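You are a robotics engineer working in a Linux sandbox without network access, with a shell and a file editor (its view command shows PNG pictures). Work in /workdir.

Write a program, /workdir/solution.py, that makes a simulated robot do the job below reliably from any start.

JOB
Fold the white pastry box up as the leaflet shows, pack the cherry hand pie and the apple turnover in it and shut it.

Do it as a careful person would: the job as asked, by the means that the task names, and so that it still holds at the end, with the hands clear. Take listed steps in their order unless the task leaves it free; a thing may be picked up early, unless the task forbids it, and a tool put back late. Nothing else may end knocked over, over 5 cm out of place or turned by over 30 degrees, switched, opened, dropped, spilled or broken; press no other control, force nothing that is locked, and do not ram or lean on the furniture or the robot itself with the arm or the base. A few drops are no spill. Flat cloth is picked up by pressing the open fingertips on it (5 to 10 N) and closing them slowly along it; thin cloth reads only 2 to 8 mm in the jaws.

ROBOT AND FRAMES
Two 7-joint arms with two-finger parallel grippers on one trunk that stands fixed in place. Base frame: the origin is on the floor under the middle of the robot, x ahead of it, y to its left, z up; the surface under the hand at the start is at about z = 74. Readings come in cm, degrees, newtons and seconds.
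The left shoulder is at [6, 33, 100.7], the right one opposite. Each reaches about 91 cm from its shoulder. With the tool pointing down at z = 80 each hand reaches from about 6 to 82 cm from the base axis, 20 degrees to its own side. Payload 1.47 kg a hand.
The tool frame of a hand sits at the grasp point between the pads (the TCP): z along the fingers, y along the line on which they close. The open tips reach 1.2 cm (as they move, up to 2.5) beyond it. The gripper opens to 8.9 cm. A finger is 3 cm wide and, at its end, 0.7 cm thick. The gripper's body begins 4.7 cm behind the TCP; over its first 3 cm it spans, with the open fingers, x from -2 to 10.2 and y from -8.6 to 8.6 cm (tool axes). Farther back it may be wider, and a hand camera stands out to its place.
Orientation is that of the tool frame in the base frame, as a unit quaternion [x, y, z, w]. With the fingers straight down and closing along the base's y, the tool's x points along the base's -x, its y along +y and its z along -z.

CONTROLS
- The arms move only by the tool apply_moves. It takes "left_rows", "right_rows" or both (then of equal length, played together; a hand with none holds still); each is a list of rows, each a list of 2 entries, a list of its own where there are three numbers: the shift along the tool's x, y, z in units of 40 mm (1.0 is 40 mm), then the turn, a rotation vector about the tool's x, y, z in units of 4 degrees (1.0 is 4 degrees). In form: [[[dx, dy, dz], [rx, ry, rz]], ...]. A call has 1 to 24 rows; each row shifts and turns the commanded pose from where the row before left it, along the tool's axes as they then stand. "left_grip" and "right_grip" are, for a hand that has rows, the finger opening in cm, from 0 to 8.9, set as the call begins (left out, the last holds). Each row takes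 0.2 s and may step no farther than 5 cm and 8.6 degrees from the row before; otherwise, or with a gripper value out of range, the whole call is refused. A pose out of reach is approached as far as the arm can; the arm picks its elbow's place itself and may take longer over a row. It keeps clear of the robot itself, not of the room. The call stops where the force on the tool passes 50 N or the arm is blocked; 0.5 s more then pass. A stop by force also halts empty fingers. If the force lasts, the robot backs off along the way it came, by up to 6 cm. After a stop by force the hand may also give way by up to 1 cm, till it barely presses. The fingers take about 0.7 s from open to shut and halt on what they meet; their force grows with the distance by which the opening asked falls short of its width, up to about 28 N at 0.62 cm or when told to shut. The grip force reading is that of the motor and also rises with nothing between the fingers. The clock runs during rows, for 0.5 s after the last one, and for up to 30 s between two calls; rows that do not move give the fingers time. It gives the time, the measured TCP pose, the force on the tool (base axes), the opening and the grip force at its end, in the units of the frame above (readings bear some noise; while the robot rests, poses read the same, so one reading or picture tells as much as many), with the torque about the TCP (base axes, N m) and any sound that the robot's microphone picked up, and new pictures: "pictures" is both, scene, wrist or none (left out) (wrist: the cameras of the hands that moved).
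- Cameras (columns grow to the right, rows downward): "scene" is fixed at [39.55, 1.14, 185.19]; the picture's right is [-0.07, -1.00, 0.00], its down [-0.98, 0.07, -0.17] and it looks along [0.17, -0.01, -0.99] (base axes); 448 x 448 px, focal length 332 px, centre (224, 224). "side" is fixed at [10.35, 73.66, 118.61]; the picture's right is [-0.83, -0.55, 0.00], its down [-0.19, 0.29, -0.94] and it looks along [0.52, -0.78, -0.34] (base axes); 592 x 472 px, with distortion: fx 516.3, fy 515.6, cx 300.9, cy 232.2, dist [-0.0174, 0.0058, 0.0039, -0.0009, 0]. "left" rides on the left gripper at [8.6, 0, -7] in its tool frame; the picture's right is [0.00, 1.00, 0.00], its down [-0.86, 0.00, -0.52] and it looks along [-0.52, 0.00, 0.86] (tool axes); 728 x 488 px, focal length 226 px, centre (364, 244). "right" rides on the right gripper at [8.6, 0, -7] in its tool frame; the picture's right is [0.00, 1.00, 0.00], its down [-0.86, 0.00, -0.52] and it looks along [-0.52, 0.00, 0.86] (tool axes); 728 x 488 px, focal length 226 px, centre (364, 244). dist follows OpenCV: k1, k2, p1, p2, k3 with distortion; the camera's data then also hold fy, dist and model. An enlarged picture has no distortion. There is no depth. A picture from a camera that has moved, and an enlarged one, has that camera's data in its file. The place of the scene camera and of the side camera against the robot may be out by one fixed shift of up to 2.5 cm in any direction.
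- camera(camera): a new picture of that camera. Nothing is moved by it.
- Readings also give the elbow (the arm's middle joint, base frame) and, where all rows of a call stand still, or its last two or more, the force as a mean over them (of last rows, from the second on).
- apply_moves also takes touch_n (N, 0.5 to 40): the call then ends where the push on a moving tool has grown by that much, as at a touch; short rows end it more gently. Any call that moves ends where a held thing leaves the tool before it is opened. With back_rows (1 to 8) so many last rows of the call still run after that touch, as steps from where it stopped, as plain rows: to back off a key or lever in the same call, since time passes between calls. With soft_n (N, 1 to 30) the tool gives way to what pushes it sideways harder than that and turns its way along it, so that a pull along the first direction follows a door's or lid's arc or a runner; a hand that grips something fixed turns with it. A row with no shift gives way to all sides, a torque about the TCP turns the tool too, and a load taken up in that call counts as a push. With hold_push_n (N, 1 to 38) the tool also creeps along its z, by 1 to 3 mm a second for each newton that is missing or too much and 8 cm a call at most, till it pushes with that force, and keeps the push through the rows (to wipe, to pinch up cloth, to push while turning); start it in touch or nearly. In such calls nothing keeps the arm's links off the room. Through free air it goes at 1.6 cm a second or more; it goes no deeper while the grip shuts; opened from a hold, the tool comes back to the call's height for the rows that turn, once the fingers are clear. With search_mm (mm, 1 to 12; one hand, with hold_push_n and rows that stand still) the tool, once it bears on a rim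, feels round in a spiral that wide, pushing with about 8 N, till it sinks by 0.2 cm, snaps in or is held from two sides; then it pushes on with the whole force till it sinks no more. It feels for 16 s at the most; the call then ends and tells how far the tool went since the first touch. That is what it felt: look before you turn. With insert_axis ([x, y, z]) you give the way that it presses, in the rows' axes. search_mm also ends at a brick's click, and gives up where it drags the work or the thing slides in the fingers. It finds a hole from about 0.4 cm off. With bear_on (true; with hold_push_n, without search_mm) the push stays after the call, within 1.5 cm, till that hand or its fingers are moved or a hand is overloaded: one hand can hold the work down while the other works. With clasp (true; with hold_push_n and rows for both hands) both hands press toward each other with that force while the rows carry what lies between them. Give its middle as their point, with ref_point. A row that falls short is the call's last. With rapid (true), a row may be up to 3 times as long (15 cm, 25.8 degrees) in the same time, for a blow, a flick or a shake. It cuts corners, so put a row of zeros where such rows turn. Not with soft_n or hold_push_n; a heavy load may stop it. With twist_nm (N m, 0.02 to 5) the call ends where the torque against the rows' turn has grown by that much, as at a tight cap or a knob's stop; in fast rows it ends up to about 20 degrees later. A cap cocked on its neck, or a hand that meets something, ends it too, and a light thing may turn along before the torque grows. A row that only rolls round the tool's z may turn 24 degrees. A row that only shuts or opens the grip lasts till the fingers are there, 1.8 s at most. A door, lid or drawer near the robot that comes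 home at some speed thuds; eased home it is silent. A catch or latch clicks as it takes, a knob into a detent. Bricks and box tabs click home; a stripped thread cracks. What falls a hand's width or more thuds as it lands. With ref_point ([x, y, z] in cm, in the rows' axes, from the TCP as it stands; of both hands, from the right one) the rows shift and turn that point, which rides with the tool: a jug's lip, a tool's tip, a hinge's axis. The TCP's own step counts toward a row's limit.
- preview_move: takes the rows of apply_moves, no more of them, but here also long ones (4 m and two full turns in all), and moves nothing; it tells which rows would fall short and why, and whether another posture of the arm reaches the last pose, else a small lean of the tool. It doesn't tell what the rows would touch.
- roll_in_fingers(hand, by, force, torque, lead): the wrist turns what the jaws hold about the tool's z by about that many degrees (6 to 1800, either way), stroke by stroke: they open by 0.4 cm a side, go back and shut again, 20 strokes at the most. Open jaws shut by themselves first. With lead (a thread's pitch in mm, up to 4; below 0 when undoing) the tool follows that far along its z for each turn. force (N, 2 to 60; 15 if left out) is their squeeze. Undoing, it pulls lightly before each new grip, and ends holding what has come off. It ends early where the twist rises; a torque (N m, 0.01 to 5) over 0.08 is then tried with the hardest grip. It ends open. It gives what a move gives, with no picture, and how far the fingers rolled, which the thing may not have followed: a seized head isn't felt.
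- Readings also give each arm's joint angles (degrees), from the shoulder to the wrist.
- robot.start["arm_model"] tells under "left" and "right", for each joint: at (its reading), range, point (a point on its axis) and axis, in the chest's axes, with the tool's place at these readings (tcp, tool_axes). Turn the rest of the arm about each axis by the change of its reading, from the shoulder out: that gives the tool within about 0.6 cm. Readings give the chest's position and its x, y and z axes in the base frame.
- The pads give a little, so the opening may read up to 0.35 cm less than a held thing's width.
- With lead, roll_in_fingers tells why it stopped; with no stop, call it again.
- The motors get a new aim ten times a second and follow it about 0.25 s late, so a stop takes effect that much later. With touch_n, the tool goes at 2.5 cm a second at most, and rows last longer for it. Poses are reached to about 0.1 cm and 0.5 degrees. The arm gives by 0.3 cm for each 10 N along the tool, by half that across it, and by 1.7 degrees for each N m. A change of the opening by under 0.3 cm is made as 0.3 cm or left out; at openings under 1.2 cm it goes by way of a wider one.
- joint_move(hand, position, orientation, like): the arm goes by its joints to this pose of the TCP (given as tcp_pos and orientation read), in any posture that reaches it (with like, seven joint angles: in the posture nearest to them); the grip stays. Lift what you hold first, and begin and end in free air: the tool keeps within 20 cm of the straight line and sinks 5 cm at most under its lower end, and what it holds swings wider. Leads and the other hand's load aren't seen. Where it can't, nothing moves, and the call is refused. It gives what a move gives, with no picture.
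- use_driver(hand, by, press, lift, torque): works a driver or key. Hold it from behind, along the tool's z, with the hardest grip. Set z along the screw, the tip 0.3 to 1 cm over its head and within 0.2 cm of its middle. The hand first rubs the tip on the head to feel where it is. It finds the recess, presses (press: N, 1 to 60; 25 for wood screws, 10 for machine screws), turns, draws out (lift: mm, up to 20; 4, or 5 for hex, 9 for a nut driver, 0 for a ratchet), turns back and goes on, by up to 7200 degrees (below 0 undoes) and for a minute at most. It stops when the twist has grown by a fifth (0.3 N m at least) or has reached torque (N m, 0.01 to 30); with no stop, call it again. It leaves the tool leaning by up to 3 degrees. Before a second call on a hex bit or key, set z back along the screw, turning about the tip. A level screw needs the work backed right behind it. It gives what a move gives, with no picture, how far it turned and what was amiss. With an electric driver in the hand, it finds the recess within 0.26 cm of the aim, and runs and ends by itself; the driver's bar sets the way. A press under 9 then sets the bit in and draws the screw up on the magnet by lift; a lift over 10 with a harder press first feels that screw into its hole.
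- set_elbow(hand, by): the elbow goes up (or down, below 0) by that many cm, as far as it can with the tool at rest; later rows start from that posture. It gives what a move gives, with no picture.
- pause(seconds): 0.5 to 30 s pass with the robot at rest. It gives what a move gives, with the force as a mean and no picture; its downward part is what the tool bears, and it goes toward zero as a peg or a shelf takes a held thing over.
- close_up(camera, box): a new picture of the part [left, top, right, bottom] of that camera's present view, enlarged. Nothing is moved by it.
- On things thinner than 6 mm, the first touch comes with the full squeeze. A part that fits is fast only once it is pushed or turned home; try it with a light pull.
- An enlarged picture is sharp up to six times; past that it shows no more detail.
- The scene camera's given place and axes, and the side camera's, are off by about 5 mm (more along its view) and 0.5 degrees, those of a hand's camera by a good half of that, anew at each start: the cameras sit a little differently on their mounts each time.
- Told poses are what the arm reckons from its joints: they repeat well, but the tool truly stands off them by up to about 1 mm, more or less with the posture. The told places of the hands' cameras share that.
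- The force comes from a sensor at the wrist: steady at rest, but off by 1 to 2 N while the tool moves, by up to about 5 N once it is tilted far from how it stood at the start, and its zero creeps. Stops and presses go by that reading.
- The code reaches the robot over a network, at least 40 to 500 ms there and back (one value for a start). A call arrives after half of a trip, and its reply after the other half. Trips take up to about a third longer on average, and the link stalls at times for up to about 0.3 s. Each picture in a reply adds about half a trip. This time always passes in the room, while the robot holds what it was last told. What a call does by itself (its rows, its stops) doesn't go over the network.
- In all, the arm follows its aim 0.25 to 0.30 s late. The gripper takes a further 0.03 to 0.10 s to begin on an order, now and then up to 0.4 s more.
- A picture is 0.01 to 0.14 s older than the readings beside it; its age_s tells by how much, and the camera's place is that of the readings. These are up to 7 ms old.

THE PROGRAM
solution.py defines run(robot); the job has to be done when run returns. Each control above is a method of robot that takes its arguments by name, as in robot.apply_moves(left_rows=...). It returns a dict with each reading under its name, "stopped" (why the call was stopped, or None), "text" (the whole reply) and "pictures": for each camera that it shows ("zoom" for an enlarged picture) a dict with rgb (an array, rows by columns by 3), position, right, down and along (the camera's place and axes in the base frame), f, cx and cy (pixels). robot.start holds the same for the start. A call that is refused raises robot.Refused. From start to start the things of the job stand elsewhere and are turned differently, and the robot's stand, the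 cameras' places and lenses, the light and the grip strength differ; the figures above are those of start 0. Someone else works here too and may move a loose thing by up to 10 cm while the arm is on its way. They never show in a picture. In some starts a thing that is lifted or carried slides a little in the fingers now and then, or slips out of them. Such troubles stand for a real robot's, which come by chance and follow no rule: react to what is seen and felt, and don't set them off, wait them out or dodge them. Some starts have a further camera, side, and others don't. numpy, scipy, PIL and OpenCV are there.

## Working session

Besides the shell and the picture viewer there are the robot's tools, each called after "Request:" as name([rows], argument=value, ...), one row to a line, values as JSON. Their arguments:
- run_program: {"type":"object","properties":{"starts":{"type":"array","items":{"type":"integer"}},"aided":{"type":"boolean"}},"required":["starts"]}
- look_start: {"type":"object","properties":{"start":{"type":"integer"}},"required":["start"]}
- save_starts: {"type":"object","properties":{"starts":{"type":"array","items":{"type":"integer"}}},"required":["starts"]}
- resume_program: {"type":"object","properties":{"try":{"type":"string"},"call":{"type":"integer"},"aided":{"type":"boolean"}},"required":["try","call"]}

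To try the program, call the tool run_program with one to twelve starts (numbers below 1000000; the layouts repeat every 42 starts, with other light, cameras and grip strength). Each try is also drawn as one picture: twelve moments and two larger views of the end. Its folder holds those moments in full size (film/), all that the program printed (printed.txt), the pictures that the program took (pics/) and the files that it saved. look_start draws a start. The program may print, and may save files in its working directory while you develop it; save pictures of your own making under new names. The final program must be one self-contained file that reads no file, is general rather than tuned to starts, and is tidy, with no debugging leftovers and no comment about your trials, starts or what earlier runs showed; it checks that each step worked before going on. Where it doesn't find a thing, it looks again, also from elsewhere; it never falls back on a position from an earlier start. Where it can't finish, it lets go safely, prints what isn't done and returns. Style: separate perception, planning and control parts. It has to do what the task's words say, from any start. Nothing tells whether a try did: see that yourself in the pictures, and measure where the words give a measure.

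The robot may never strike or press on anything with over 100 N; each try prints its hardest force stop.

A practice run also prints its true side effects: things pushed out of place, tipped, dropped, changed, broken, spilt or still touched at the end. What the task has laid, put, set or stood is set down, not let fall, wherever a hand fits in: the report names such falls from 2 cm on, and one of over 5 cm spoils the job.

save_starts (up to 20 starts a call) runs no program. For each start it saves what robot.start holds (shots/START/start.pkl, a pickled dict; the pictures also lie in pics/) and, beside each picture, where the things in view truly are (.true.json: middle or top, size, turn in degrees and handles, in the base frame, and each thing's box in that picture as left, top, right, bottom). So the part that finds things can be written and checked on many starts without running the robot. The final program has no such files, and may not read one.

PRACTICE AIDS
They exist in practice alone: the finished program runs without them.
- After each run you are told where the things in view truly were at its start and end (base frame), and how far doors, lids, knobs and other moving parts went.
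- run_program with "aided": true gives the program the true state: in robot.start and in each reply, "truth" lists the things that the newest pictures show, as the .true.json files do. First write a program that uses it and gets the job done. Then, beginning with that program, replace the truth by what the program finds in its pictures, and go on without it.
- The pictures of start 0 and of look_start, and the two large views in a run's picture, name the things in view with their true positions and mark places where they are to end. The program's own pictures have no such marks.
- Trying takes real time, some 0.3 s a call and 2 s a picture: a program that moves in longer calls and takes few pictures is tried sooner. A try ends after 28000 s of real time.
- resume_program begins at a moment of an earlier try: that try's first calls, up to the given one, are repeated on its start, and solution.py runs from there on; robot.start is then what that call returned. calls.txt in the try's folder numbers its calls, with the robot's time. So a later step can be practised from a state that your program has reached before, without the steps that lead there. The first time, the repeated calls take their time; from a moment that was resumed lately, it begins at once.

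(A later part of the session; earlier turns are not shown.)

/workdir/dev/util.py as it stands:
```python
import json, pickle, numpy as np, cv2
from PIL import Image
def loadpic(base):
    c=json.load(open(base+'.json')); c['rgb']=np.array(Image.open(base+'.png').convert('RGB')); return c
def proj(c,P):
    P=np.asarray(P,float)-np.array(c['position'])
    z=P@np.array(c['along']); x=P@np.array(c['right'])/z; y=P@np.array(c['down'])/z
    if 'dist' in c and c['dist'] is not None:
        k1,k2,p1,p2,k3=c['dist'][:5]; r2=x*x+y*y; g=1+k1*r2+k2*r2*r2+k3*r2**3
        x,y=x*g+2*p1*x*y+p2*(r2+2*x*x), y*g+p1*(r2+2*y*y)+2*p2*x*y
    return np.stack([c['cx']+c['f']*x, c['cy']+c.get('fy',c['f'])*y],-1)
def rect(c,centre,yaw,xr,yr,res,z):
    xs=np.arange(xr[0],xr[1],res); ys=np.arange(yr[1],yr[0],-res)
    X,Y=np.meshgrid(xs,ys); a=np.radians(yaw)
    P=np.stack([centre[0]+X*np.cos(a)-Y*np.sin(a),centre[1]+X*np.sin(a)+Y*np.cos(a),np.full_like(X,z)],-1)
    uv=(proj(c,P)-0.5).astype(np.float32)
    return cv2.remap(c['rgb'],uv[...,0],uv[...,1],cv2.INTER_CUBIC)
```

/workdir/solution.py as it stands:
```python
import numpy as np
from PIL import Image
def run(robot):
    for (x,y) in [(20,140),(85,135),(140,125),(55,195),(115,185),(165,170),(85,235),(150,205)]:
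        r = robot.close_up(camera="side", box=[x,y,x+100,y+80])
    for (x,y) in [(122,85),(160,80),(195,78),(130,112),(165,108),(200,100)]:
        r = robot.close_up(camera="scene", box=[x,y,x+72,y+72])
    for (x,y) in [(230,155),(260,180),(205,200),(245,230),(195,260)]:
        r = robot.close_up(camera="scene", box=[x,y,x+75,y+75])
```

```bash
cd /workdir; python3 - <<'EOF'
import sys; sys.path.insert(0,'dev')
from util import *
acc={}
for s in range(20):
    T={}
    for cam in ['scene','left','right','side']:
        for th in json.load(open(f'shots/{s}/pics/000_{cam}.true.json'))['things']: T[th['name']]=th
    b=T['white pastry box']; c=np.array(b['centre'][:2])
    a=np.radians(b['yaw']); R=np.array([[np.cos(a),np.sin(a)],[-np.sin(a),np.cos(a)]])
    for n,th in T.items():
        if 'pivot' in th:
            acc.setdefault(n,[]).append(np.r_[R@(np.array(th['pivot'][:2])-c),R@(np.array(th['centre'][:2])-c), R@(np.array(th['handles'][0][:2])-c) if 'handles' in th else [0,0],th['shut_open'][0]])
    if 'leaflet' in T: print(s,T['leaflet'])
for n,v in acc.items(): print(n,len(v),np.round(np.mean(v,0),2))
ims=[]
for i in range(15,20):
    c=loadpic(f'runs/003_start0/pics/{i:03d}_zoom')
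    ims.append(rect(c,[57.7,-13.8],58,(-18,18),(-23,39),0.04,74.2))
out=np.zeros_like(ims[0])
for im in ims:
    m=cv2.erode((im.sum(2)>0).astype(np.uint8),np.ones((7,7)))>0; out[m]=im[m]
Image.fromarray(out).save('pics/rect0.png')
EOF
```

```text
8 {'name': 'leaflet', 'centre': [84.0, 23.7, 87.3], 'size': [42.0, 19.3, 26.5], 'yaw': -94.0, 'tilt': 0, 'foot_top_z': [74.0, 100.5], 'box': [-4, 129, 252, 346]}
12 {'name': 'leaflet', 'centre': [86.9, 18.4, 87.3], 'size': [42.0, 19.3, 26.5], 'yaw': -87.0, 'tilt': 0, 'foot_top_z': [74.0, 100.5], 'box': [339, 121, 515, 277]}
15 {'name': 'leaflet', 'centre': [92.3, -11.1, 87.3], 'size': [42.0, 19.3, 26.5], 'yaw': -82.0, 'tilt': 0, 'foot_top_z': [74.0, 100.5], 'box': [316, 130, 582, 343]}
19 {'name': 'leaflet', 'centre': [80.0, 10.3, 87.3], 'size': [42.0, 19.3, 26.5], 'yaw': -82.0, 'tilt': 0, 'foot_top_z': [74.0, 100.5], 'box': [92, 126, 275, 322]}
white pastry box right lid wing 13 [ 8.8  23.   10.93 23.35 12.69 24.63 90.  ]
white pastry box right back ear 10 [11.86  8.68 11.81 11.58 11.38 13.79 90.  ]
white pastry box lid 14 [2.000e-02 1.435e+01 3.000e-02 2.297e+01 0.000e+00 0.000e+00 9.000e+01]
white pastry box back wall 17 [1.000e-02 8.960e+00 2.000e-02 1.167e+01 0.000e+00 0.000e+00 9.000e+01]
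white pastry box lid flap 13 [7.000e-02 3.156e+01 9.000e-02 3.385e+01 7.000e-02 3.546e+01 9.000e+01]
white pastry box right side 10 [ 9.110e+00 -2.000e-02  1.183e+01 -4.000e-02  0.000e+00  0.000e+00
  9.000e+01]
white pastry box left back ear 16 [-11.84   8.74 -11.75  11.62 -10.64  13.84  90.  ]
white pastry box left lid wing 14 [ -8.71  23.02 -10.87  23.38 -12.62  24.67  90.  ]
white pastry box left side 17 [-9.10e+00  1.00e-02 -1.18e+01  1.00e-02  0.00e+00  0.00e+00  9.00e+01]
white pastry box left front ear 13 [-11.85  -8.74 -11.77 -11.65 -10.68 -13.91  90.  ]
white pastry box right front ear 8 [ 11.86  -8.71  11.79 -11.65  11.38 -13.93  90.  ]
white pastry box front wall 14 [-0.000e+00 -8.970e+00 -1.000e-02 -1.167e+01  0.000e+00  0.000e+00
  9.000e+01]
white pastry box wall top 13 [ 1.000e-02 -1.437e+01  1.000e-02 -1.461e+01  0.000e+00  0.000e+00
  9.000e+01]
white pastry box inner wall 11 [  0.   -14.85  -0.   -17.51  -0.   -19.38  90.  ]
```

View /workdir/pics/rect0.png

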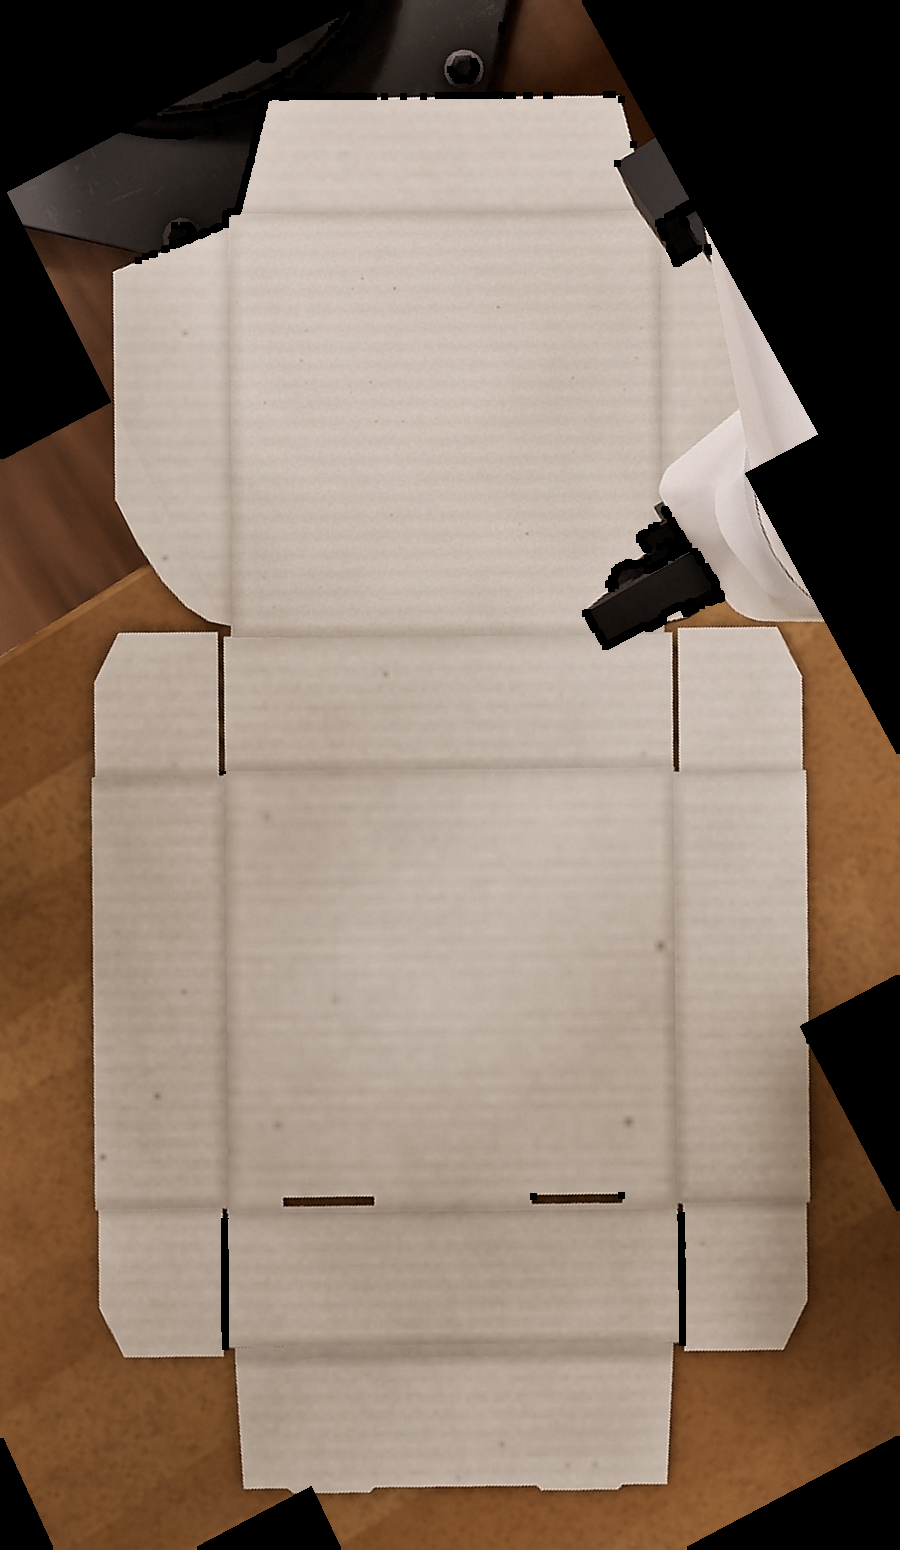

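```bash
cd /workdir; cat > dev/lib0.py <<'EOF'
import numpy as np, cv2
from scipy.spatial.transform import Rotation as Rot, Slerp
np.set_printoptions(precision=2, suppress=True, linewidth=200)
def unit(v):
    v=np.asarray(v,float); return v/np.linalg.norm(v)
def frame(z,y):
    z=unit(z); y=np.asarray(y,float); y=unit(y-z*(y@z)); return np.stack([np.cross(y,z),y,z],1)
def frame_zx(z,x):
    z=unit(z); x=np.asarray(x,float); x=unit(x-z*(x@z)); return np.stack([x,np.cross(z,x),z],1)
def rot(axis,deg): return Rot.from_rotvec(unit(axis)*np.radians(deg)).as_matrix()
DOWN=frame([0,0,-1],[0,1,0])
class Bot:
    def __init__(s,robot):
        s.r=robot; s.last=robot.start; s.truth={}; s.note(robot.start)
    def note(s,rep):
        if 'left_tcp_pos' in rep: s.last=rep
        for t in rep.get('truth',[]) or []: s.truth[t['name'].replace('white pastry box ','')]=t
        return rep
    def pose(s,h): return np.array(s.last[h+'_tcp_pos'],float), Rot.from_quat(s.last[h+'_orientation']).as_matrix()
    def force(s,h): return np.array(s.last[h+'_ft_force'])
    def dense(s,paths,step,turn,start=None):
        n=len(next(iter(paths.values()))); cur={h:(start or {}).get(h,s.pose(h)) for h in paths}; out={h:[cur[h]] for h in paths}
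        for i in range(n):
            k=1
            for h in paths:
                p,R=paths[h][i]; p0,R0=cur[h]
                k=max(k,int(np.ceil(np.linalg.norm(p-p0)/step-1e-6)),int(np.ceil(np.degrees(Rot.from_matrix(R0.T@R).magnitude())/turn-1e-6)))
            for h in paths:
                p,R=paths[h][i]; p0,R0=cur[h]; rv=Rot.from_matrix(R0.T@R).as_rotvec()
                for j in range(1,k+1): out[h].append((p0+(np.asarray(p)-p0)*j/k,R0@Rot.from_rotvec(rv*j/k).as_matrix()))
                cur[h]=(np.asarray(p,float),R)
        return out
    @staticmethod
    def rows(poses):
        return [[list(map(float,R0.T@(p1-p0)/4)),list(map(float,np.degrees(Rot.from_matrix(R0.T@R1).as_rotvec())/4))] for (p0,R0),(p1,R1) in zip(poses,poses[1:])]
    def go(s,left=None,right=None,step=4.0,turn=8.0,lg=None,rg=None,still=0,pics=None,**kw):
        paths={h:p for h,p in (('left',left),('right',right)) if p is not None}
        d=s.dense(paths,step,turn); rows={h:s.rows(d[h])+[[[0,0,0],[0,0,0]]]*still for h in d}
        n=len(next(iter(rows.values())))
        for i in range(0,n,24):
            a={h+'_rows':rows[h][i:i+24] for h in rows}
            if lg is not None: a['left_grip']=lg
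            if rg is not None: a['right_grip']=rg
            if pics and i+24>=n: a['pictures']=pics
            rep=s.note(s.r.apply_moves(**a,**kw))
            if rep['stopped']: print('  stopped:',rep['stopped']); break
        for h in paths:
            e=np.linalg.norm(s.pose(h)[0]-paths[h][-1][0]); a=np.degrees(Rot.from_matrix(s.pose(h)[1].T@paths[h][-1][1]).magnitude())
            if (e>0.6 or a>2) and not rep['stopped']: print('  off',h,round(e,2),round(a,1),s.last[h+'_joint angles'],rep['text'][-200:] if e>2 else '')
        return rep
    def mv(s,h,path,g=None,**kw):
        if isinstance(path,tuple): path=[path]
        return s.go(**{h:path,h[0]+'g':g},**kw)
    def grip(s,h,g,n=1):
        return s.note(s.r.apply_moves(**{h+'_rows':[[[0,0,0],[0,0,0]]]*n,h+'_grip':g}))
    def cam(s,c): return s.note(s.r.camera(camera=c))['pictures'][c]
    def zoom(s,c,box): return s.note(s.r.close_up(camera=c,box=[int(b) for b in box]))['pictures']['zoom']
    def show(s,h,tag=''):
        L=s.last; print(tag,h,L[h+'_tcp_pos'],'F',L[h+'_ft_force'],'T',L[h+'_torque'],'gap',L[h+'_finger_gap'],L[h+'_grasp_force'],'t',L['clock'])
    def zoom_at(s,c,P,size):
        cam=s.r.start['pictures'].get(c) if not hasattr(s,'cams') else s.cams[c]
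        if cam is None:
            s.cams=getattr(s,'cams',{}); 
            for k in ('scene','side'): s.cams[k]=s.cam(k)
            cam=s.cams[c]
        d=np.asarray(P,float)-cam['position']; z=d@cam['along']; u=cam['cx']+cam['f']*(d@cam['right'])/z; v=cam['cy']+cam['f']*(d@cam['down'])/z
        H,W=cam['rgb'].shape[:2]; w=cam['f']*size/z/2; h=w*H/W
        u=np.clip(u,w,W-w); v=np.clip(v,h,H-h)
        return s.zoom(c,[u-w,v-h,u+w,v+h])
EOF
cat > dev/e1.py <<'EOF'
def run(robot):
    b=Bot(robot)
    side=robot.start['pictures']['side']; print(side['position'],side['along'],side['right'])
    # right gripper, face on and edge on to the side camera
    al=np.array(side['along']); al[2]=0; al=unit(al)
    P=np.array([50,-12,88.])
    R=frame_zx([0,0,-1],-al if al[0]>0 else al)
    b.mv('right',(P,R))
    for g in (8.9,4,0):
        b.grip('right',g); b.show('right'); b.zoom_at('side',P+[0,0,5],26)
    R2=R@rot([0,0,1],90) if True else R
    b.mv('right',(P,R2)); b.show('right'); b.zoom_at('side',P+[0,0,5],26); b.zoom_at('side',P+[0,0,15],60)
    b.zoom_at('side',P+[0,0,0],10)
    b.mv('right',(P,R)); b.zoom_at('side',P+[0,0,0],10)
    Q=np.array([52,-32,80.])
    for g in (0,2,4,6,8.9):
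        b.mv('right',(Q-[0,0,2],DOWN),g=g,still=3)
        rep=b.mv('right',(Q-[0,0,6],DOWN),step=0.15,touch_n=2); b.show('right',f'touch g={g}')
        b.grip('right',g,3); b.show('right','  after')
        b.mv('right',(Q,DOWN))
    b.mv('right',(Q-[0,0,2],DOWN),g=0,still=3)
    rep=b.mv('right',(Q-[0,0,6],DOWN),step=0.15,touch_n=2); print(rep['text'])
    for i in range(4):
        b.note(robot.apply_moves(right_rows=[[[0,0,0.025],[0,0,0]]]+[[[0,0,0],[0,0,0]]]*2)); b.show('right','push')
    for i in range(2):
        b.grip('right',0,3); b.show('right','still')
    b.note(robot.apply_moves(right_rows=[[[0,0,-0.5],[0,0,0]]]+[[[0,0,0],[0,0,0]]]*2)); b.show('right','up2')
    print(robot.preview_move(right_rows=[[[0,10,0],[0,0,0]],[[-20,0,0],[0,0,0]]]))
EOF
cat dev/lib0.py dev/e1.py > solution.py
```

```text
(no output)
```

Request:
run_program(starts=[4])

```text
start 4: the program ran to its end; ended at 84 s after 43 calls; force stops 0; side effects: none; picture: runs/004_start4/film.png
truly, at the start (base frame, cm): white pastry box middle [57.3, 5.6, 74.1], turned 1.0 degrees; cherry hand pie middle [65.4, 49.8, 75.0], turned 150.0 degrees; white pastry box inside top [57.3, 5.7, 74.2], turned 1.0 degrees; apple turnover middle [78.4, -24.9, 75.0], turned -129.0 degrees
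truly, at the end (base frame, cm): white pastry box middle [57.3, 5.6, 74.1], turned 1.0 degrees; cherry hand pie middle [65.4, 49.8, 75.0], turned 150.0 degrees; white pastry box inside top [57.3, 5.7, 74.2], turned 1.0 degrees; apple turnover middle [78.4, -24.9, 75.0], turned -129.0 degrees; white pastry box inner wall middle [57.7, -11.9, 74.1], turned to -0.0 degrees (shut 90.0, open 0.0); white pastry box wall top middle [57.7, -9.0, 74.1], turned to -0.0 degrees (shut 90.0, open 0.0); white pastry box left front ear middle [45.8, -6.3, 74.1], turned to -0.0 degrees (shut 90.0, open 0.0); white pastry box front wall middle [57.6, -6.1, 74.1], turned to -0.0 degrees (shut 90.0, open 0.0); white pastry box right front ear middle [69.4, -5.8, 74.1], turned to -0.0 degrees (shut 90.0, open 0.0); white pastry box left side middle [45.5, 5.3, 74.1], turned to 0.0 degrees (shut 90.0, open 0.0); white pastry box right side middle [69.1, 5.9, 74.1], turned to 0.0 degrees (shut 90.0, open 0.0)
truly, parts that move: white pastry box left front ear turns from 90 (shut) to 0 (open) degrees: -0 at the start, -0 to -0 on the way, -0 at the end; white pastry box inner wall turns from 90 (shut) to 0 (open) degrees: -0 at the start, -0 to -0 on the way, -0 at the end; white pastry box wall top turns from 90 (shut) to 0 (open) degrees: -0 at the start, -0 to -0 on the way, -0 at the end; white pastry box front wall turns from 90 (shut) to 0 (open) degrees: -0 at the start, -0 to -0 on the way, -0 at the end; white pastry box left side turns from 90 (shut) to 0 (open) degrees: 0 at the start, 0 to 0 on the way, 0 at the end; white pastry box right front ear turns from 90 (shut) to 0 (open) degrees: -0 at the start, -0 to -0 on the way, -0 at the end; white pastry box right side turns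 from 90 (shut) to 0 (open) degrees: 0 at the start, 0 to 0 on the way, 0 at the end; white pastry box left back ear turns from 90 (shut) to 0 (open) degrees: 0 at the start, 0 to 0 on the way, 0 at the end
ght hand): the force on the tool changed by as much as was asked; the commanded pose now lies on the row's line, as far along as the tool got
touch g=8.9 right [52.07, -32.06, 75.23] F [0.1, -0.2, 0.0] T [0.02, 0.01, 0.0] gap 8.87 0.1 t 62.8
  after right [52.07, -32.05, 75.24] F [0.2, -0.3, 0.0] T [0.04, 0.03, 0.0] gap 8.87 0.1 t 64.5
  stopped: stopped in row 12 (right hand): the force on the tool changed by as much as was asked; the commanded pose now lies on the row's line, as far along as the tool got
clock: 71.4
left_tcp_pos: [31.09, 64.15, 103.85]
left_orientation: [0.0, 1.0, -0.001, -0.001]
left_ft_force: [-0.6, 0.2, 0.2]
left_torque: [-0.02, -0.1, 0.0]
left_finger_gap: 8.87
left_grasp_force: 0.1
left_joint angles: [-31.6, -15.9, -17.2, 120.8, -4.8, 74.7, 133.2]
left_elbow: [2.4, 32.6, 130.31]
right_tcp_pos: [51.98, -32.01, 76.45]
right_orientation: [0.001, 1.0, 0.002, -0.002]
right_ft_force: [-0.1, 0.0, 0.5]
right_torque: [0.04, -0.01, -0.01]
right_finger_gap: 0.0
right_grasp_force: 19.0
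right_joint angles: [75.3, 94.0, -92.5, 123.7, 91.9, 94.6, 131.8]
right_elbow: [18.5, -6.07, 98.91]
right joints allow a turn about the tool's z of: [40.0, -310.0]
chest position: [0.0, -0.0, 100.7]
chest axes: [[1.0, 0.0, 0.0], [0.0, 1.0, 0.0], [0.0, 0.0, 1.0]]
stopped in row 12 (right hand): the force on the tool changed by as much as was asked; the commanded pose now lies on the row's line, as far along as the tool got
push right [52.0, -32.01, 76.45] F [-0.1, -0.3, 2.6] T [0.03, -0.04, 0.0] gap 0.0 18.7 t 73.0
push right [51.99, -32.01, 76.44] F [-1.1, -0.1, 4.6] T [0.03, -0.06, -0.01] gap 0.0 18.9 t 74.6
push right [51.99, -32.01, 76.44] F [-2.0, 0.0, 6.4] T [0.04, -0.06, -0.01] gap 0.0 19.1 t 76.2
push right [51.99, -32.01, 76.44] F [-2.6, 0.2, 8.4] T [0.03, -0.04, 0.0] gap 0.0 18.9 t 77.9
still right [51.99, -32.01, 76.44] F [-2.6, 0.2, 8.4] T [0.04, -0.03, -0.01] gap 0.0 19.1 t 79.5
still right [51.99, -32.01, 76.44] F [-2.5, 0.1, 8.4] T [0.04, -0.02, 0.01] gap 0.0 19.0 t 81.2
up2 right [51.98, -32.01, 78.1] F [0.1, -0.2, -0.1] T [0.03, 0.01, -0.01] gap 0.0 18.6 t 82.8
{'stopped': None, 'text': 'right hand would fall short: row 1, 2 (row 1: joint 7 at its end (1 is at the shoulder); short by 7.0 cm and 0.0 degrees; no clear posture reaches the last pose from here)', 'right hand would fall short': 'row 1, 2 (row 1: joint 7 at its end (1 is at the shoulder); short by 7.0 cm and 0.0 degrees; no clear posture reaches the last pose from here)', 'pictures': {}}
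```

```bash
cd /workdir; head -c 3500 runs/004_start4/printed.txt | cut -c1-220; cat > dev/mos.py <<'EOF'
import sys, glob, numpy as np
from PIL import Image, ImageDraw
# usage: mos.py run cols width [indices...]  -> pics/m.png
run=sys.argv[1]; cols=int(sys.argv[2]); W=int(sys.argv[3])
d=glob.glob(f'/workdir/runs/{run}*')[0]
fs=sorted(f for f in glob.glob(d+'/pics/*.png') if not f.split('/')[-1].startswith('000'))
if len(sys.argv)>4:
    if sys.argv[4]=='film': fs=sorted(glob.glob(d+'/film/*.png'))
    elif sys.argv[4]=='own': fs=sorted(f for f in glob.glob(d+'/*.png') if 'film' not in f)
    else:
        sel=[]
        for a in sys.argv[4:]:
            if ':' in a: lo,hi=a.split(':'); sel+=fs[int(lo) if lo else None:int(hi) if hi else None]
            else: sel.append(fs[int(a)])
        fs=sel
ims=[]
for f in fs:
    im=Image.open(f).convert('RGB'); im=im.resize((W,int(W*im.height/im.width)),Image.LANCZOS); ImageDraw.Draw(im).text((3,3),f.split('/')[-1][:-4],fill=(0,255,0)); ims.append(im)
rows=[ims[i:i+cols] for i in range(0,len(ims),cols)]
H=[max(i.height for i in r) for r in rows]
out=Image.new('RGB',(W*cols,sum(H))); y=0
for r,h in zip(rows,H):
    for j,i in enumerate(r): out.paste(i,(j*W,y))
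    y+=h
out.save('/workdir/pics/m.png'); print(len(fs),out.size)
EOF
python3 dev/mos.py 004 4 480
```

```text
[ 12.93 -98.4  117.52] [ 0.44  0.86 -0.26] [ 0.89 -0.45  0.  ]
 right [50.0, -12.01, 88.01] F [-0.1, -0.5, 0.0] T [0.07, -0.01, 0.0] gap 8.87 0.0 t 4.9
 right [50.0, -12.01, 88.01] F [0.0, -0.4, 0.0] T [0.05, 0.0, 0.0] gap 4.01 0.0 t 7.3
 right [50.0, -12.01, 88.01] F [-0.1, -0.4, 0.0] T [0.07, -0.01, 0.0] gap 0.0 22.3 t 9.7
  off right 0.1 8.6 [90.0, 95.8, -111.2, 113.7, 86.7, 111.8, 175.0] 
 right [50.0, -12.1, 88.02] F [0.1, -0.1, -0.1] T [0.02, 0.01, 0.0] gap 0.0 22.0 t 14.7
  stopped: stopped in row 13 (right hand): the force on the tool changed by as much as was asked; the commanded pose now lies on the row's line, as far along as the tool got
touch g=0 right [52.02, -32.04, 76.47] F [-0.4, -0.1, 0.2] T [0.02, -0.02, 0.0] gap 0.0 22.6 t 28.3
  after right [52.03, -32.03, 76.47] F [-0.4, -0.1, 0.1] T [0.02, -0.05, 0.0] gap 0.0 22.0 t 29.9
  stopped: stopped in row 12 (right hand): the force on the tool changed by as much as was asked; the commanded pose now lies on the row's line, as far along as the tool got
touch g=2 right [52.06, -32.01, 76.54] F [-0.3, -0.3, 0.4] T [0.05, 0.0, 0.0] gap 2.01 0.0 t 36.4
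  after right [52.07, -32.0, 76.54] F [0.0, -0.4, 0.0] T [0.06, 0.01, 0.0] gap 2.01 0.1 t 38.1
  stopped: stopped in row 13 (right hand): the force on the tool changed by as much as was asked; the commanded pose now lies on the row's line, as far along as the tool got
touch g=4 right [52.08, -31.99, 76.43] F [-0.1, -0.1, 0.2] T [0.02, 0.01, 0.0] gap 4.01 0.0 t 44.5
  after right [52.08, -31.98, 76.43] F [0.0, -0.1, 0.1] T [0.02, 0.0, 0.0] gap 4.01 0.0 t 46.2
  stopped: stopped in row 15 (right hand): the force on the tool changed by as much as was asked; the commanded pose now lies on the row's line, as far along as the tool got
touch g=6 right [52.04, -32.0, 76.11] F [-0.2, 0.0, 0.6] T [0.02, 0.01, 0.0] gap 5.98 0.2 t 53.2
  after right [52.05, -32.0, 76.11] F [-0.1, -0.1, 0.4] T [0.02, 0.0, -0.01] gap 5.98 0.1 t 54.8
  stopped: stopped in row 21 (right hand): the force on the tool changed by as much as was asked; the commanded pose now lies on the row's line, as far along as the tool got
touch g=8.9 right [52.07, -32.06, 75.23] F [0.1, -0.2, 0.0] T [0.02, 0.01, 0.0] gap 8.87 0.1 t 62.8
  after right [52.07, -32.05, 75.24] F [0.2, -0.3, 0.0] T [0.04, 0.03, 0.0] gap 8.87 0.1 t 64.5
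  stopped: stopped in row 12 (right hand): the force on the tool changed by as much as was asked; the commanded pose now lies on the row's line, as far along as the tool got
clock: 71.4
left_tcp_pos: [31.09, 64.15, 103.85]
left_orientation: [0.0, 1.0, -0.001, -0.001]
left_ft_force: [-0.6, 0.2, 0.2]
left_torque: [-0.02, -0.1, 0.0]
left_finger_gap: 8.87
left_grasp_force: 0.1
left_joint angles: [-31.6, -15.9, -17.2, 120.8, -4.8, 74.7, 133.2]
left_elbow: [2.4, 32.6, 130.31]
right_tcp_pos: [51.98, -32.01, 76.45]
right_orientation: [0.001, 1.0, 0.002, -0.002]
right_ft_force: [-0.1, 0.0, 0.5]
right_torque: [0.04, -0.01, -0.01]
right_finger_gap: 0.0
right_grasp_force: 19.0
right_joint angles: [75.3, 94.0, -92.5, 123.7, 91.9, 94.6, 131.8]
right_elbow: [18.5, -6.07, 98.91]
right joints allow a turn about the tool's z of: [40.0, -310.0]
chest position: [0.0, -0.0, 100.7]
chest axes: [[1.0, 0.0, 0.0], [0.0, 1.0, 0.0], [0.0, 0.0, 1.0]]
stopped in row 12 (right hand): the force on the tool changed by as much as was asked; the commanded pose now lies on the row's line, as far along as the tool got
push right [52.0, -32.01, 76.45] F [-0.1, -0.3, 2.6] T [0.03, -0.04, 0.
7 (1920, 770)
```

View /workdir/pics/m.png

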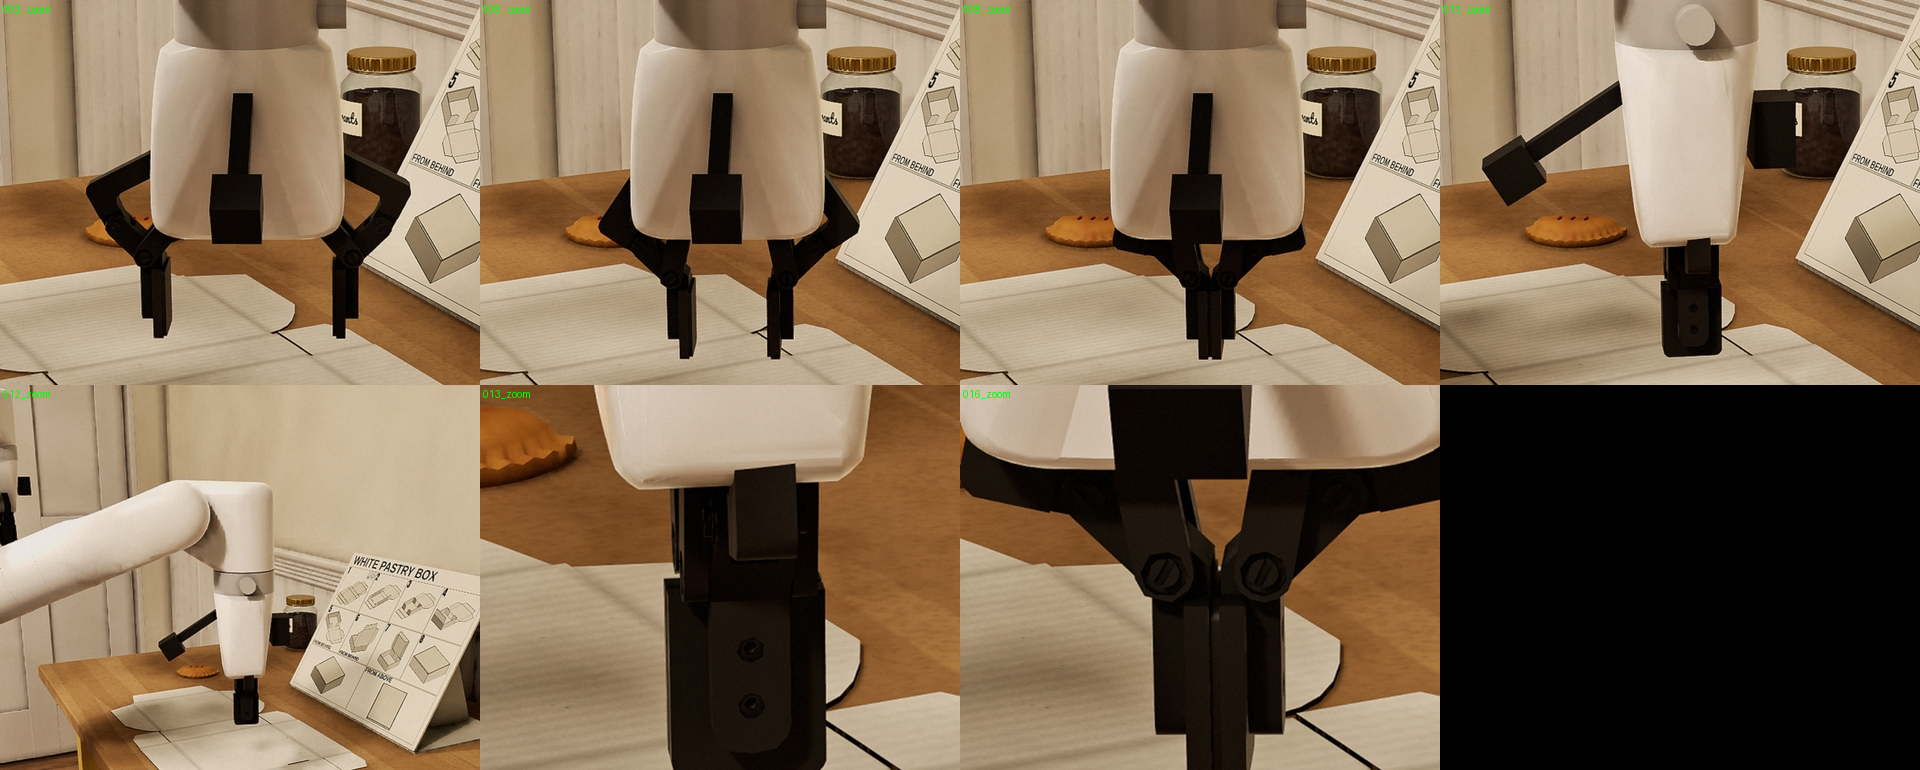

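```bash
cd /workdir; cat > dev/kin.py <<'EOF'
class Chain:
    def __init__(s,model,chest):
        s.at=np.array(model['at']); s.lo,s.hi=np.array(model['range']).T
        s.pt=np.array(model['point'])+chest; s.ax=np.array([unit(a) for a in model['axis']])
        s.tcp=np.array(model['tcp'])+chest; s.R=np.array(model['tool_axes']).T
        u,_,vt=np.linalg.svd(s.R); s.R=u@vt
    def fk(s,q,full=False):
        R=np.eye(3); t=np.zeros(3); pts=[]; axs=[]
        for i in range(7):
            pts.append(R@s.pt[i]+t); axs.append(R@s.ax[i])
            a=s.ax[i]; th=np.radians(q[i]-s.at[i]); K=np.array([[0,-a[2],a[1]],[a[2],0,-a[0]],[-a[1],a[0],0]])
            Ri=np.eye(3)+np.sin(th)*K+(1-np.cos(th))*K@K
            t=t+R@(s.pt[i]-Ri@s.pt[i]); R=R@Ri
        if full: return R@s.tcp+t,R@s.R,np.array(pts),np.array(axs)
        return R@s.tcp+t,R@s.R
    def ik(s,p,R,q0,pref=None,it=60):
        q=np.array(q0,float)
        for k in range(it):
            pc,Rc,pts,axs=s.fk(q,True)
            e=np.r_[(p-pc)/30,Rot.from_matrix(R@Rc.T).as_rotvec()]
            J=np.vstack([np.cross(axs,pc-pts).T/30,axs.T])
            Jp=J.T@np.linalg.inv(J@J.T+2e-3*np.eye(6))
            dq=Jp@e
            if pref is not None and k<it-15:
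                dq+=(np.eye(7)-np.linalg.pinv(J)@J)@(-np.array([0,0,0.3,0,0,0,0])*np.radians(q-pref))
            m=np.abs(dq).max()
            if m>0.4: dq*=0.4/m
            q=np.clip(q+np.degrees(dq),s.lo+2,s.hi-2)
            if m<1e-4: break
        pc,Rc=s.fk(q)
        return q,np.linalg.norm(p-pc),np.degrees(Rot.from_matrix(R@Rc.T).magnitude())
EOF
cat > dev/top.py <<'EOF'
import sys; sys.path.insert(0,'/workdir/dev')
from util import *
def top(c,res=0.25):
    xs=np.arange(120,0,-res); ys=np.arange(80,-80,-res); X,Y=np.meshgrid(xs,ys,indexing='ij')
    uv=(proj(c,np.stack([X,Y,np.full_like(X,74.1)],-1))-0.5).astype(np.float32)
    im=cv2.remap(np.ascontiguousarray(c['rgb']),uv[...,0],uv[...,1],cv2.INTER_LINEAR)
    for x in range(0,121,20): cv2.line(im,(0,int((120-x)/res)),(im.shape[1],int((120-x)/res)),(0,255,255),1); cv2.putText(im,str(x),(0,int((120-x)/res)-2),0,0.4,(0,255,0))
    for y in range(-80,81,20): cv2.line(im,(int((80-y)/res),0),(int((80-y)/res),im.shape[0]),(0,255,255),1)
    return im
if __name__=='__main__':
    ims=[]
    for s in map(int,sys.argv[1:]):
        st=pickle.load(open(f'/workdir/shots/{s}/start.pkl','rb')); im=top(st['pictures']['scene'],0.4); cv2.putText(im,f'#{s}',(40,20),0,0.7,(255,0,0),2); ims.append(im)
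    while len(ims)%5: ims.append(ims[0]*0)
    Image.fromarray(np.vstack([np.hstack(ims[i:i+5]) for i in range(0,len(ims),5)])).save('/workdir/pics/m.png')
EOF
python3 dev/top.py $(seq 0 19); cat dev/lib0.py dev/kin.py > /tmp/k.py; cat >> /tmp/k.py <<'EOF'
import pickle
st=pickle.load(open('shots/4/start.pkl','rb'))
c=Chain(st['arm_model']['right'],np.array(st['chest position']))
print(c.fk([75.3, 94.0, -92.5, 123.7, 91.9, 94.6, 131.8]))
for h in ('left','right'):
    c=Chain(st['arm_model'][h],np.array(st['chest position']))
    p,R,pts,axs=c.fk(np.zeros(7),True); print(h,p,R,pts,axs,sep='\n')
EOF
python3 /tmp/k.py
```

```text
(array([ 51.99, -31.96,  76.47]), array([[-1.,  0., -0.],
       [ 0.,  1.,  0.],
       [ 0.,  0., -1.]]))
left
[ -4.09  33.   188.93]
[[-1.  0.  0.]
 [-0. -1.  0.]
 [ 0.  0.  1.]]
[[  6.    33.   100.7 ]
 [  6.    33.   100.7 ]
 [  6.    33.   130.  ]
 [ 11.25  33.   130.  ]
 [  3.51  33.   164.25]
 [  3.51  33.   164.25]
 [ -4.09  33.   173.95]]
[[ 0.  0. -1.]
 [-0.  1.  0.]
 [-0.  0. -1.]
 [-0.  1. -0.]
 [-0. -0. -1.]
 [-0.  1. -0.]
 [-0. -0. -1.]]
right
[ -4.1  -32.99 188.92]
[[-1. -0. -0.]
 [ 0. -1.  0.]
 [-0.  0.  1.]]
[[  6.   -33.   100.7 ]
 [  6.   -33.   100.7 ]
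 [  6.   -33.   130.  ]
 [ 11.26 -33.   130.  ]
 [  3.5  -33.   164.24]
 [  3.5  -33.   164.24]
 [ -4.1  -32.99 173.94]]
[[ 0.  0.  1.]
 [ 0.  1.  0.]
 [-0. -0.  1.]
 [ 0.  1.  0.]
 [-0.  0.  1.]
 [ 0.  1. -0.]
 [-0.  0.  1.]]
```

View /workdir/pics/m.png

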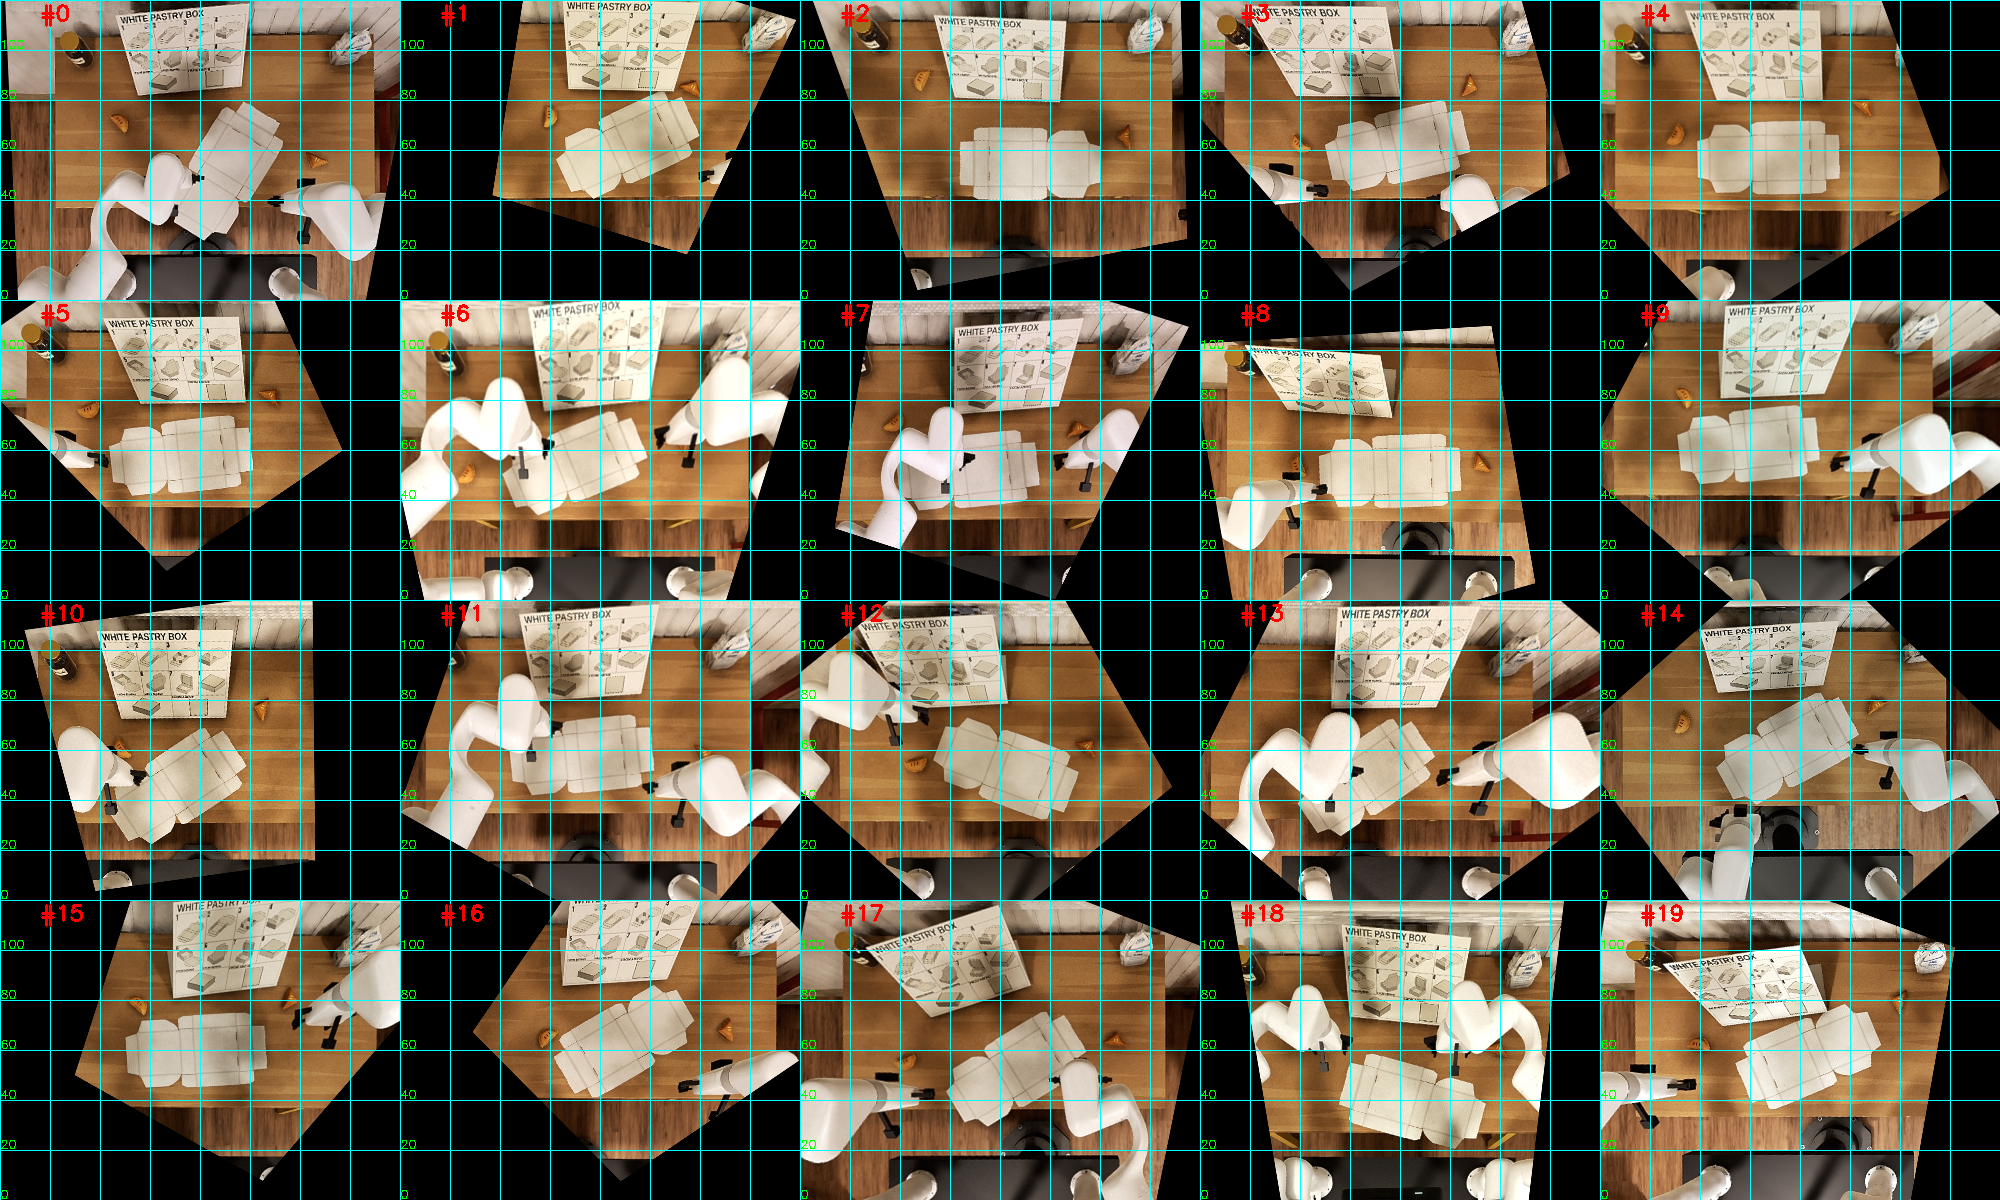

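```bash
cd /workdir; cat > dev/lib1.py <<'EOF'
TIP=2.45
def chains(b):
    if not hasattr(b,'ch'):
        st=b.r.start
        b.ch={h:Chain(st['arm_model'][h],np.array(st['chest position'])) for h in ('left','right')} if 'arm_model' in st else None
    return b.ch
def posture(b,h,p,R,q3=0):
    c=chains(b)[h]; sg=-1 if h=='left' else 1
    yaw=sg*np.degrees(np.arctan2(p[1]-c.pt[0][1],p[0]-6)); best=None
    for q7 in (-120,0,120):
        q,e,a=c.ik(p,R,[yaw,30,q3,90,0,60,q7],pref=np.array([0,0,q3,0,0,0,0]))
        sc=e+a+abs(q[2]-q3)*0.01+abs(q[4])*0.003
        if best is None or sc<best[0]: best=(sc,q)
    return best[1]
def jump(b,h,p,R,q3=0):
    q=posture(b,h,np.asarray(p,float),R,q3)
    rep=b.note(b.r.joint_move(hand=h,position=list(map(float,p)),orientation=list(map(float,Rot.from_matrix(R).as_quat())),like=list(map(float,q))))
    if rep['stopped']: print('jump stopped',rep['stopped'])
    return rep
def tipp(t,R): return (np.asarray(t,float)-R[:,2]*TIP,R)
class Box:
    def __init__(s,c,yaw,z=74.0):
        s.o=np.array([c[0],c[1],z]); s.R=rot([0,0,1],yaw); s.yaw=yaw
    def P(s,*v): return s.o+s.R@np.array(v,float)
    def D(s,*v): return s.R@np.array(v,float)
def true_box(b):
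    t=b.truth['white pastry box']; return Box(t['centre'],t['yaw'])
SHORT={'left side':'LS','right side':'RS','left front ear':'LFE','right front ear':'RFE','left back ear':'LBE','right back ear':'RBE','front wall':'FW','wall top':'WT','inner wall':'IW','back wall':'BW','lid':'LID','lid flap':'FL','left lid wing':'LW','right lid wing':'RW'}
def state(b,tag='',cam='side',P=None,size=45):
    b.truth={}
    if P is None: b.cam(cam)
    else: b.zoom_at(cam,P,size)
    t=b.truth.get('white pastry box')
    print(tag,'|',(t['centre'],t['yaw'],t['tilt']) if t else None,' '.join(f"{v}={b.truth[k]['now']:.0f}" for k,v in SHORT.items() if k in b.truth))
def press(b,h,t,R,N,g=0):
    b.mv(h,tipp(np.asarray(t)+[0,0,0.8],R),g=g)
    b.mv(h,tipp(np.asarray(t)-[0,0,1],R),step=0.15,touch_n=2)
    b.note(b.r.apply_moves(**{h+'_rows':[[list(R.T@np.array([0,0,-N/20/4])),[0,0,0]]]+[[[0,0,0],[0,0,0]]]*2})); b.show(h,'pressed')
EOF
sed -i "s/if rep\['stopped'\]: print('  stopped:',rep\['stopped'\]); break/if rep['stopped']:\n                if 'as much as was asked' not in rep['stopped']: print('  stopped:',rep['stopped'])\n                break/" dev/lib0.py
cat > dev/mk.sh <<'EOF'
#!/bin/bash
cd /workdir; cat dev/lib0.py dev/kin.py dev/lib1.py "$@" > solution.py; python3 -m py_compile solution.py
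EOF
chmod +x dev/mk.sh
cat > dev/e2.py <<'EOF'
def run(robot):
    b=Bot(robot); B=true_box(b)
    RL=frame_zx([0,0,-1],B.D(0,1,0)); RR=frame_zx([0,0,-1],B.D(0,-1,0))
    jump(b,'left',B.P(5,6,15),RL); jump(b,'right',B.P(-17,-4,15),RR)
    press(b,'left',B.P(5,6,0.16),RL,15)
    b.mv('right',tipp(B.P(-16.5,-4,0.8),RR),g=0)
    b.mv('right',tipp(B.P(-16.5,-4,-1),RR),step=0.15,touch_n=2); b.show('right','table')
    z0=b.pose('right')[0][2]-TIP-74
    b.mv('right',tipp(B.P(-14,-4,z0+0.02),RR),step=0.1,touch_n=3); b.show('right','edge')
    x0=(B.R.T@(b.pose('right')[0]-B.o))[0]; print('x0',x0,z0)
    V=B.P(-8,0,4)
    state(b,'edge',P=V,size=35)
    L=5.45
    def arc(th,pre=0.15):
        t=np.radians(th); return tipp(B.P(x0+L*(1-np.cos(t))+pre,-4,z0+L*np.sin(t)*(1 if th<30 else 0.85)),RR)
    b.mv('right',[arc(0)],still=2); b.show('right','pre')
    for a,c in ((0,10),(10,20),(20,45),(45,90)):
        b.mv('right',[arc(t) for t in np.linspace(a,c,6)[1:]],still=2); b.show('right',f'{c}'); state(b,f'{c}',P=V,size=35)
    p,R=b.pose('right')
    b.mv('right',(p+B.D(-6,0,0),R),still=2); state(b,'released',P=V,size=35)
    b.note(robot.pause(seconds=10)); state(b,'later',P=V,size=35)
    for d in (1.5,3,4):
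        b.mv('right',(p+B.D(0,0,-1),R),step=1)
        b.mv('right',(p+B.D(d,0,-1),R),step=0.5,still=2); b.show('right',f'over {d}'); state(b,f'over {d}',P=V,size=35)
        b.mv('right',(p+B.D(-5,0,-1),R),step=1,still=2); state(b,'released',P=V,size=35)
EOF
dev/mk.sh dev/e2.py
```

```text
(no output)
```

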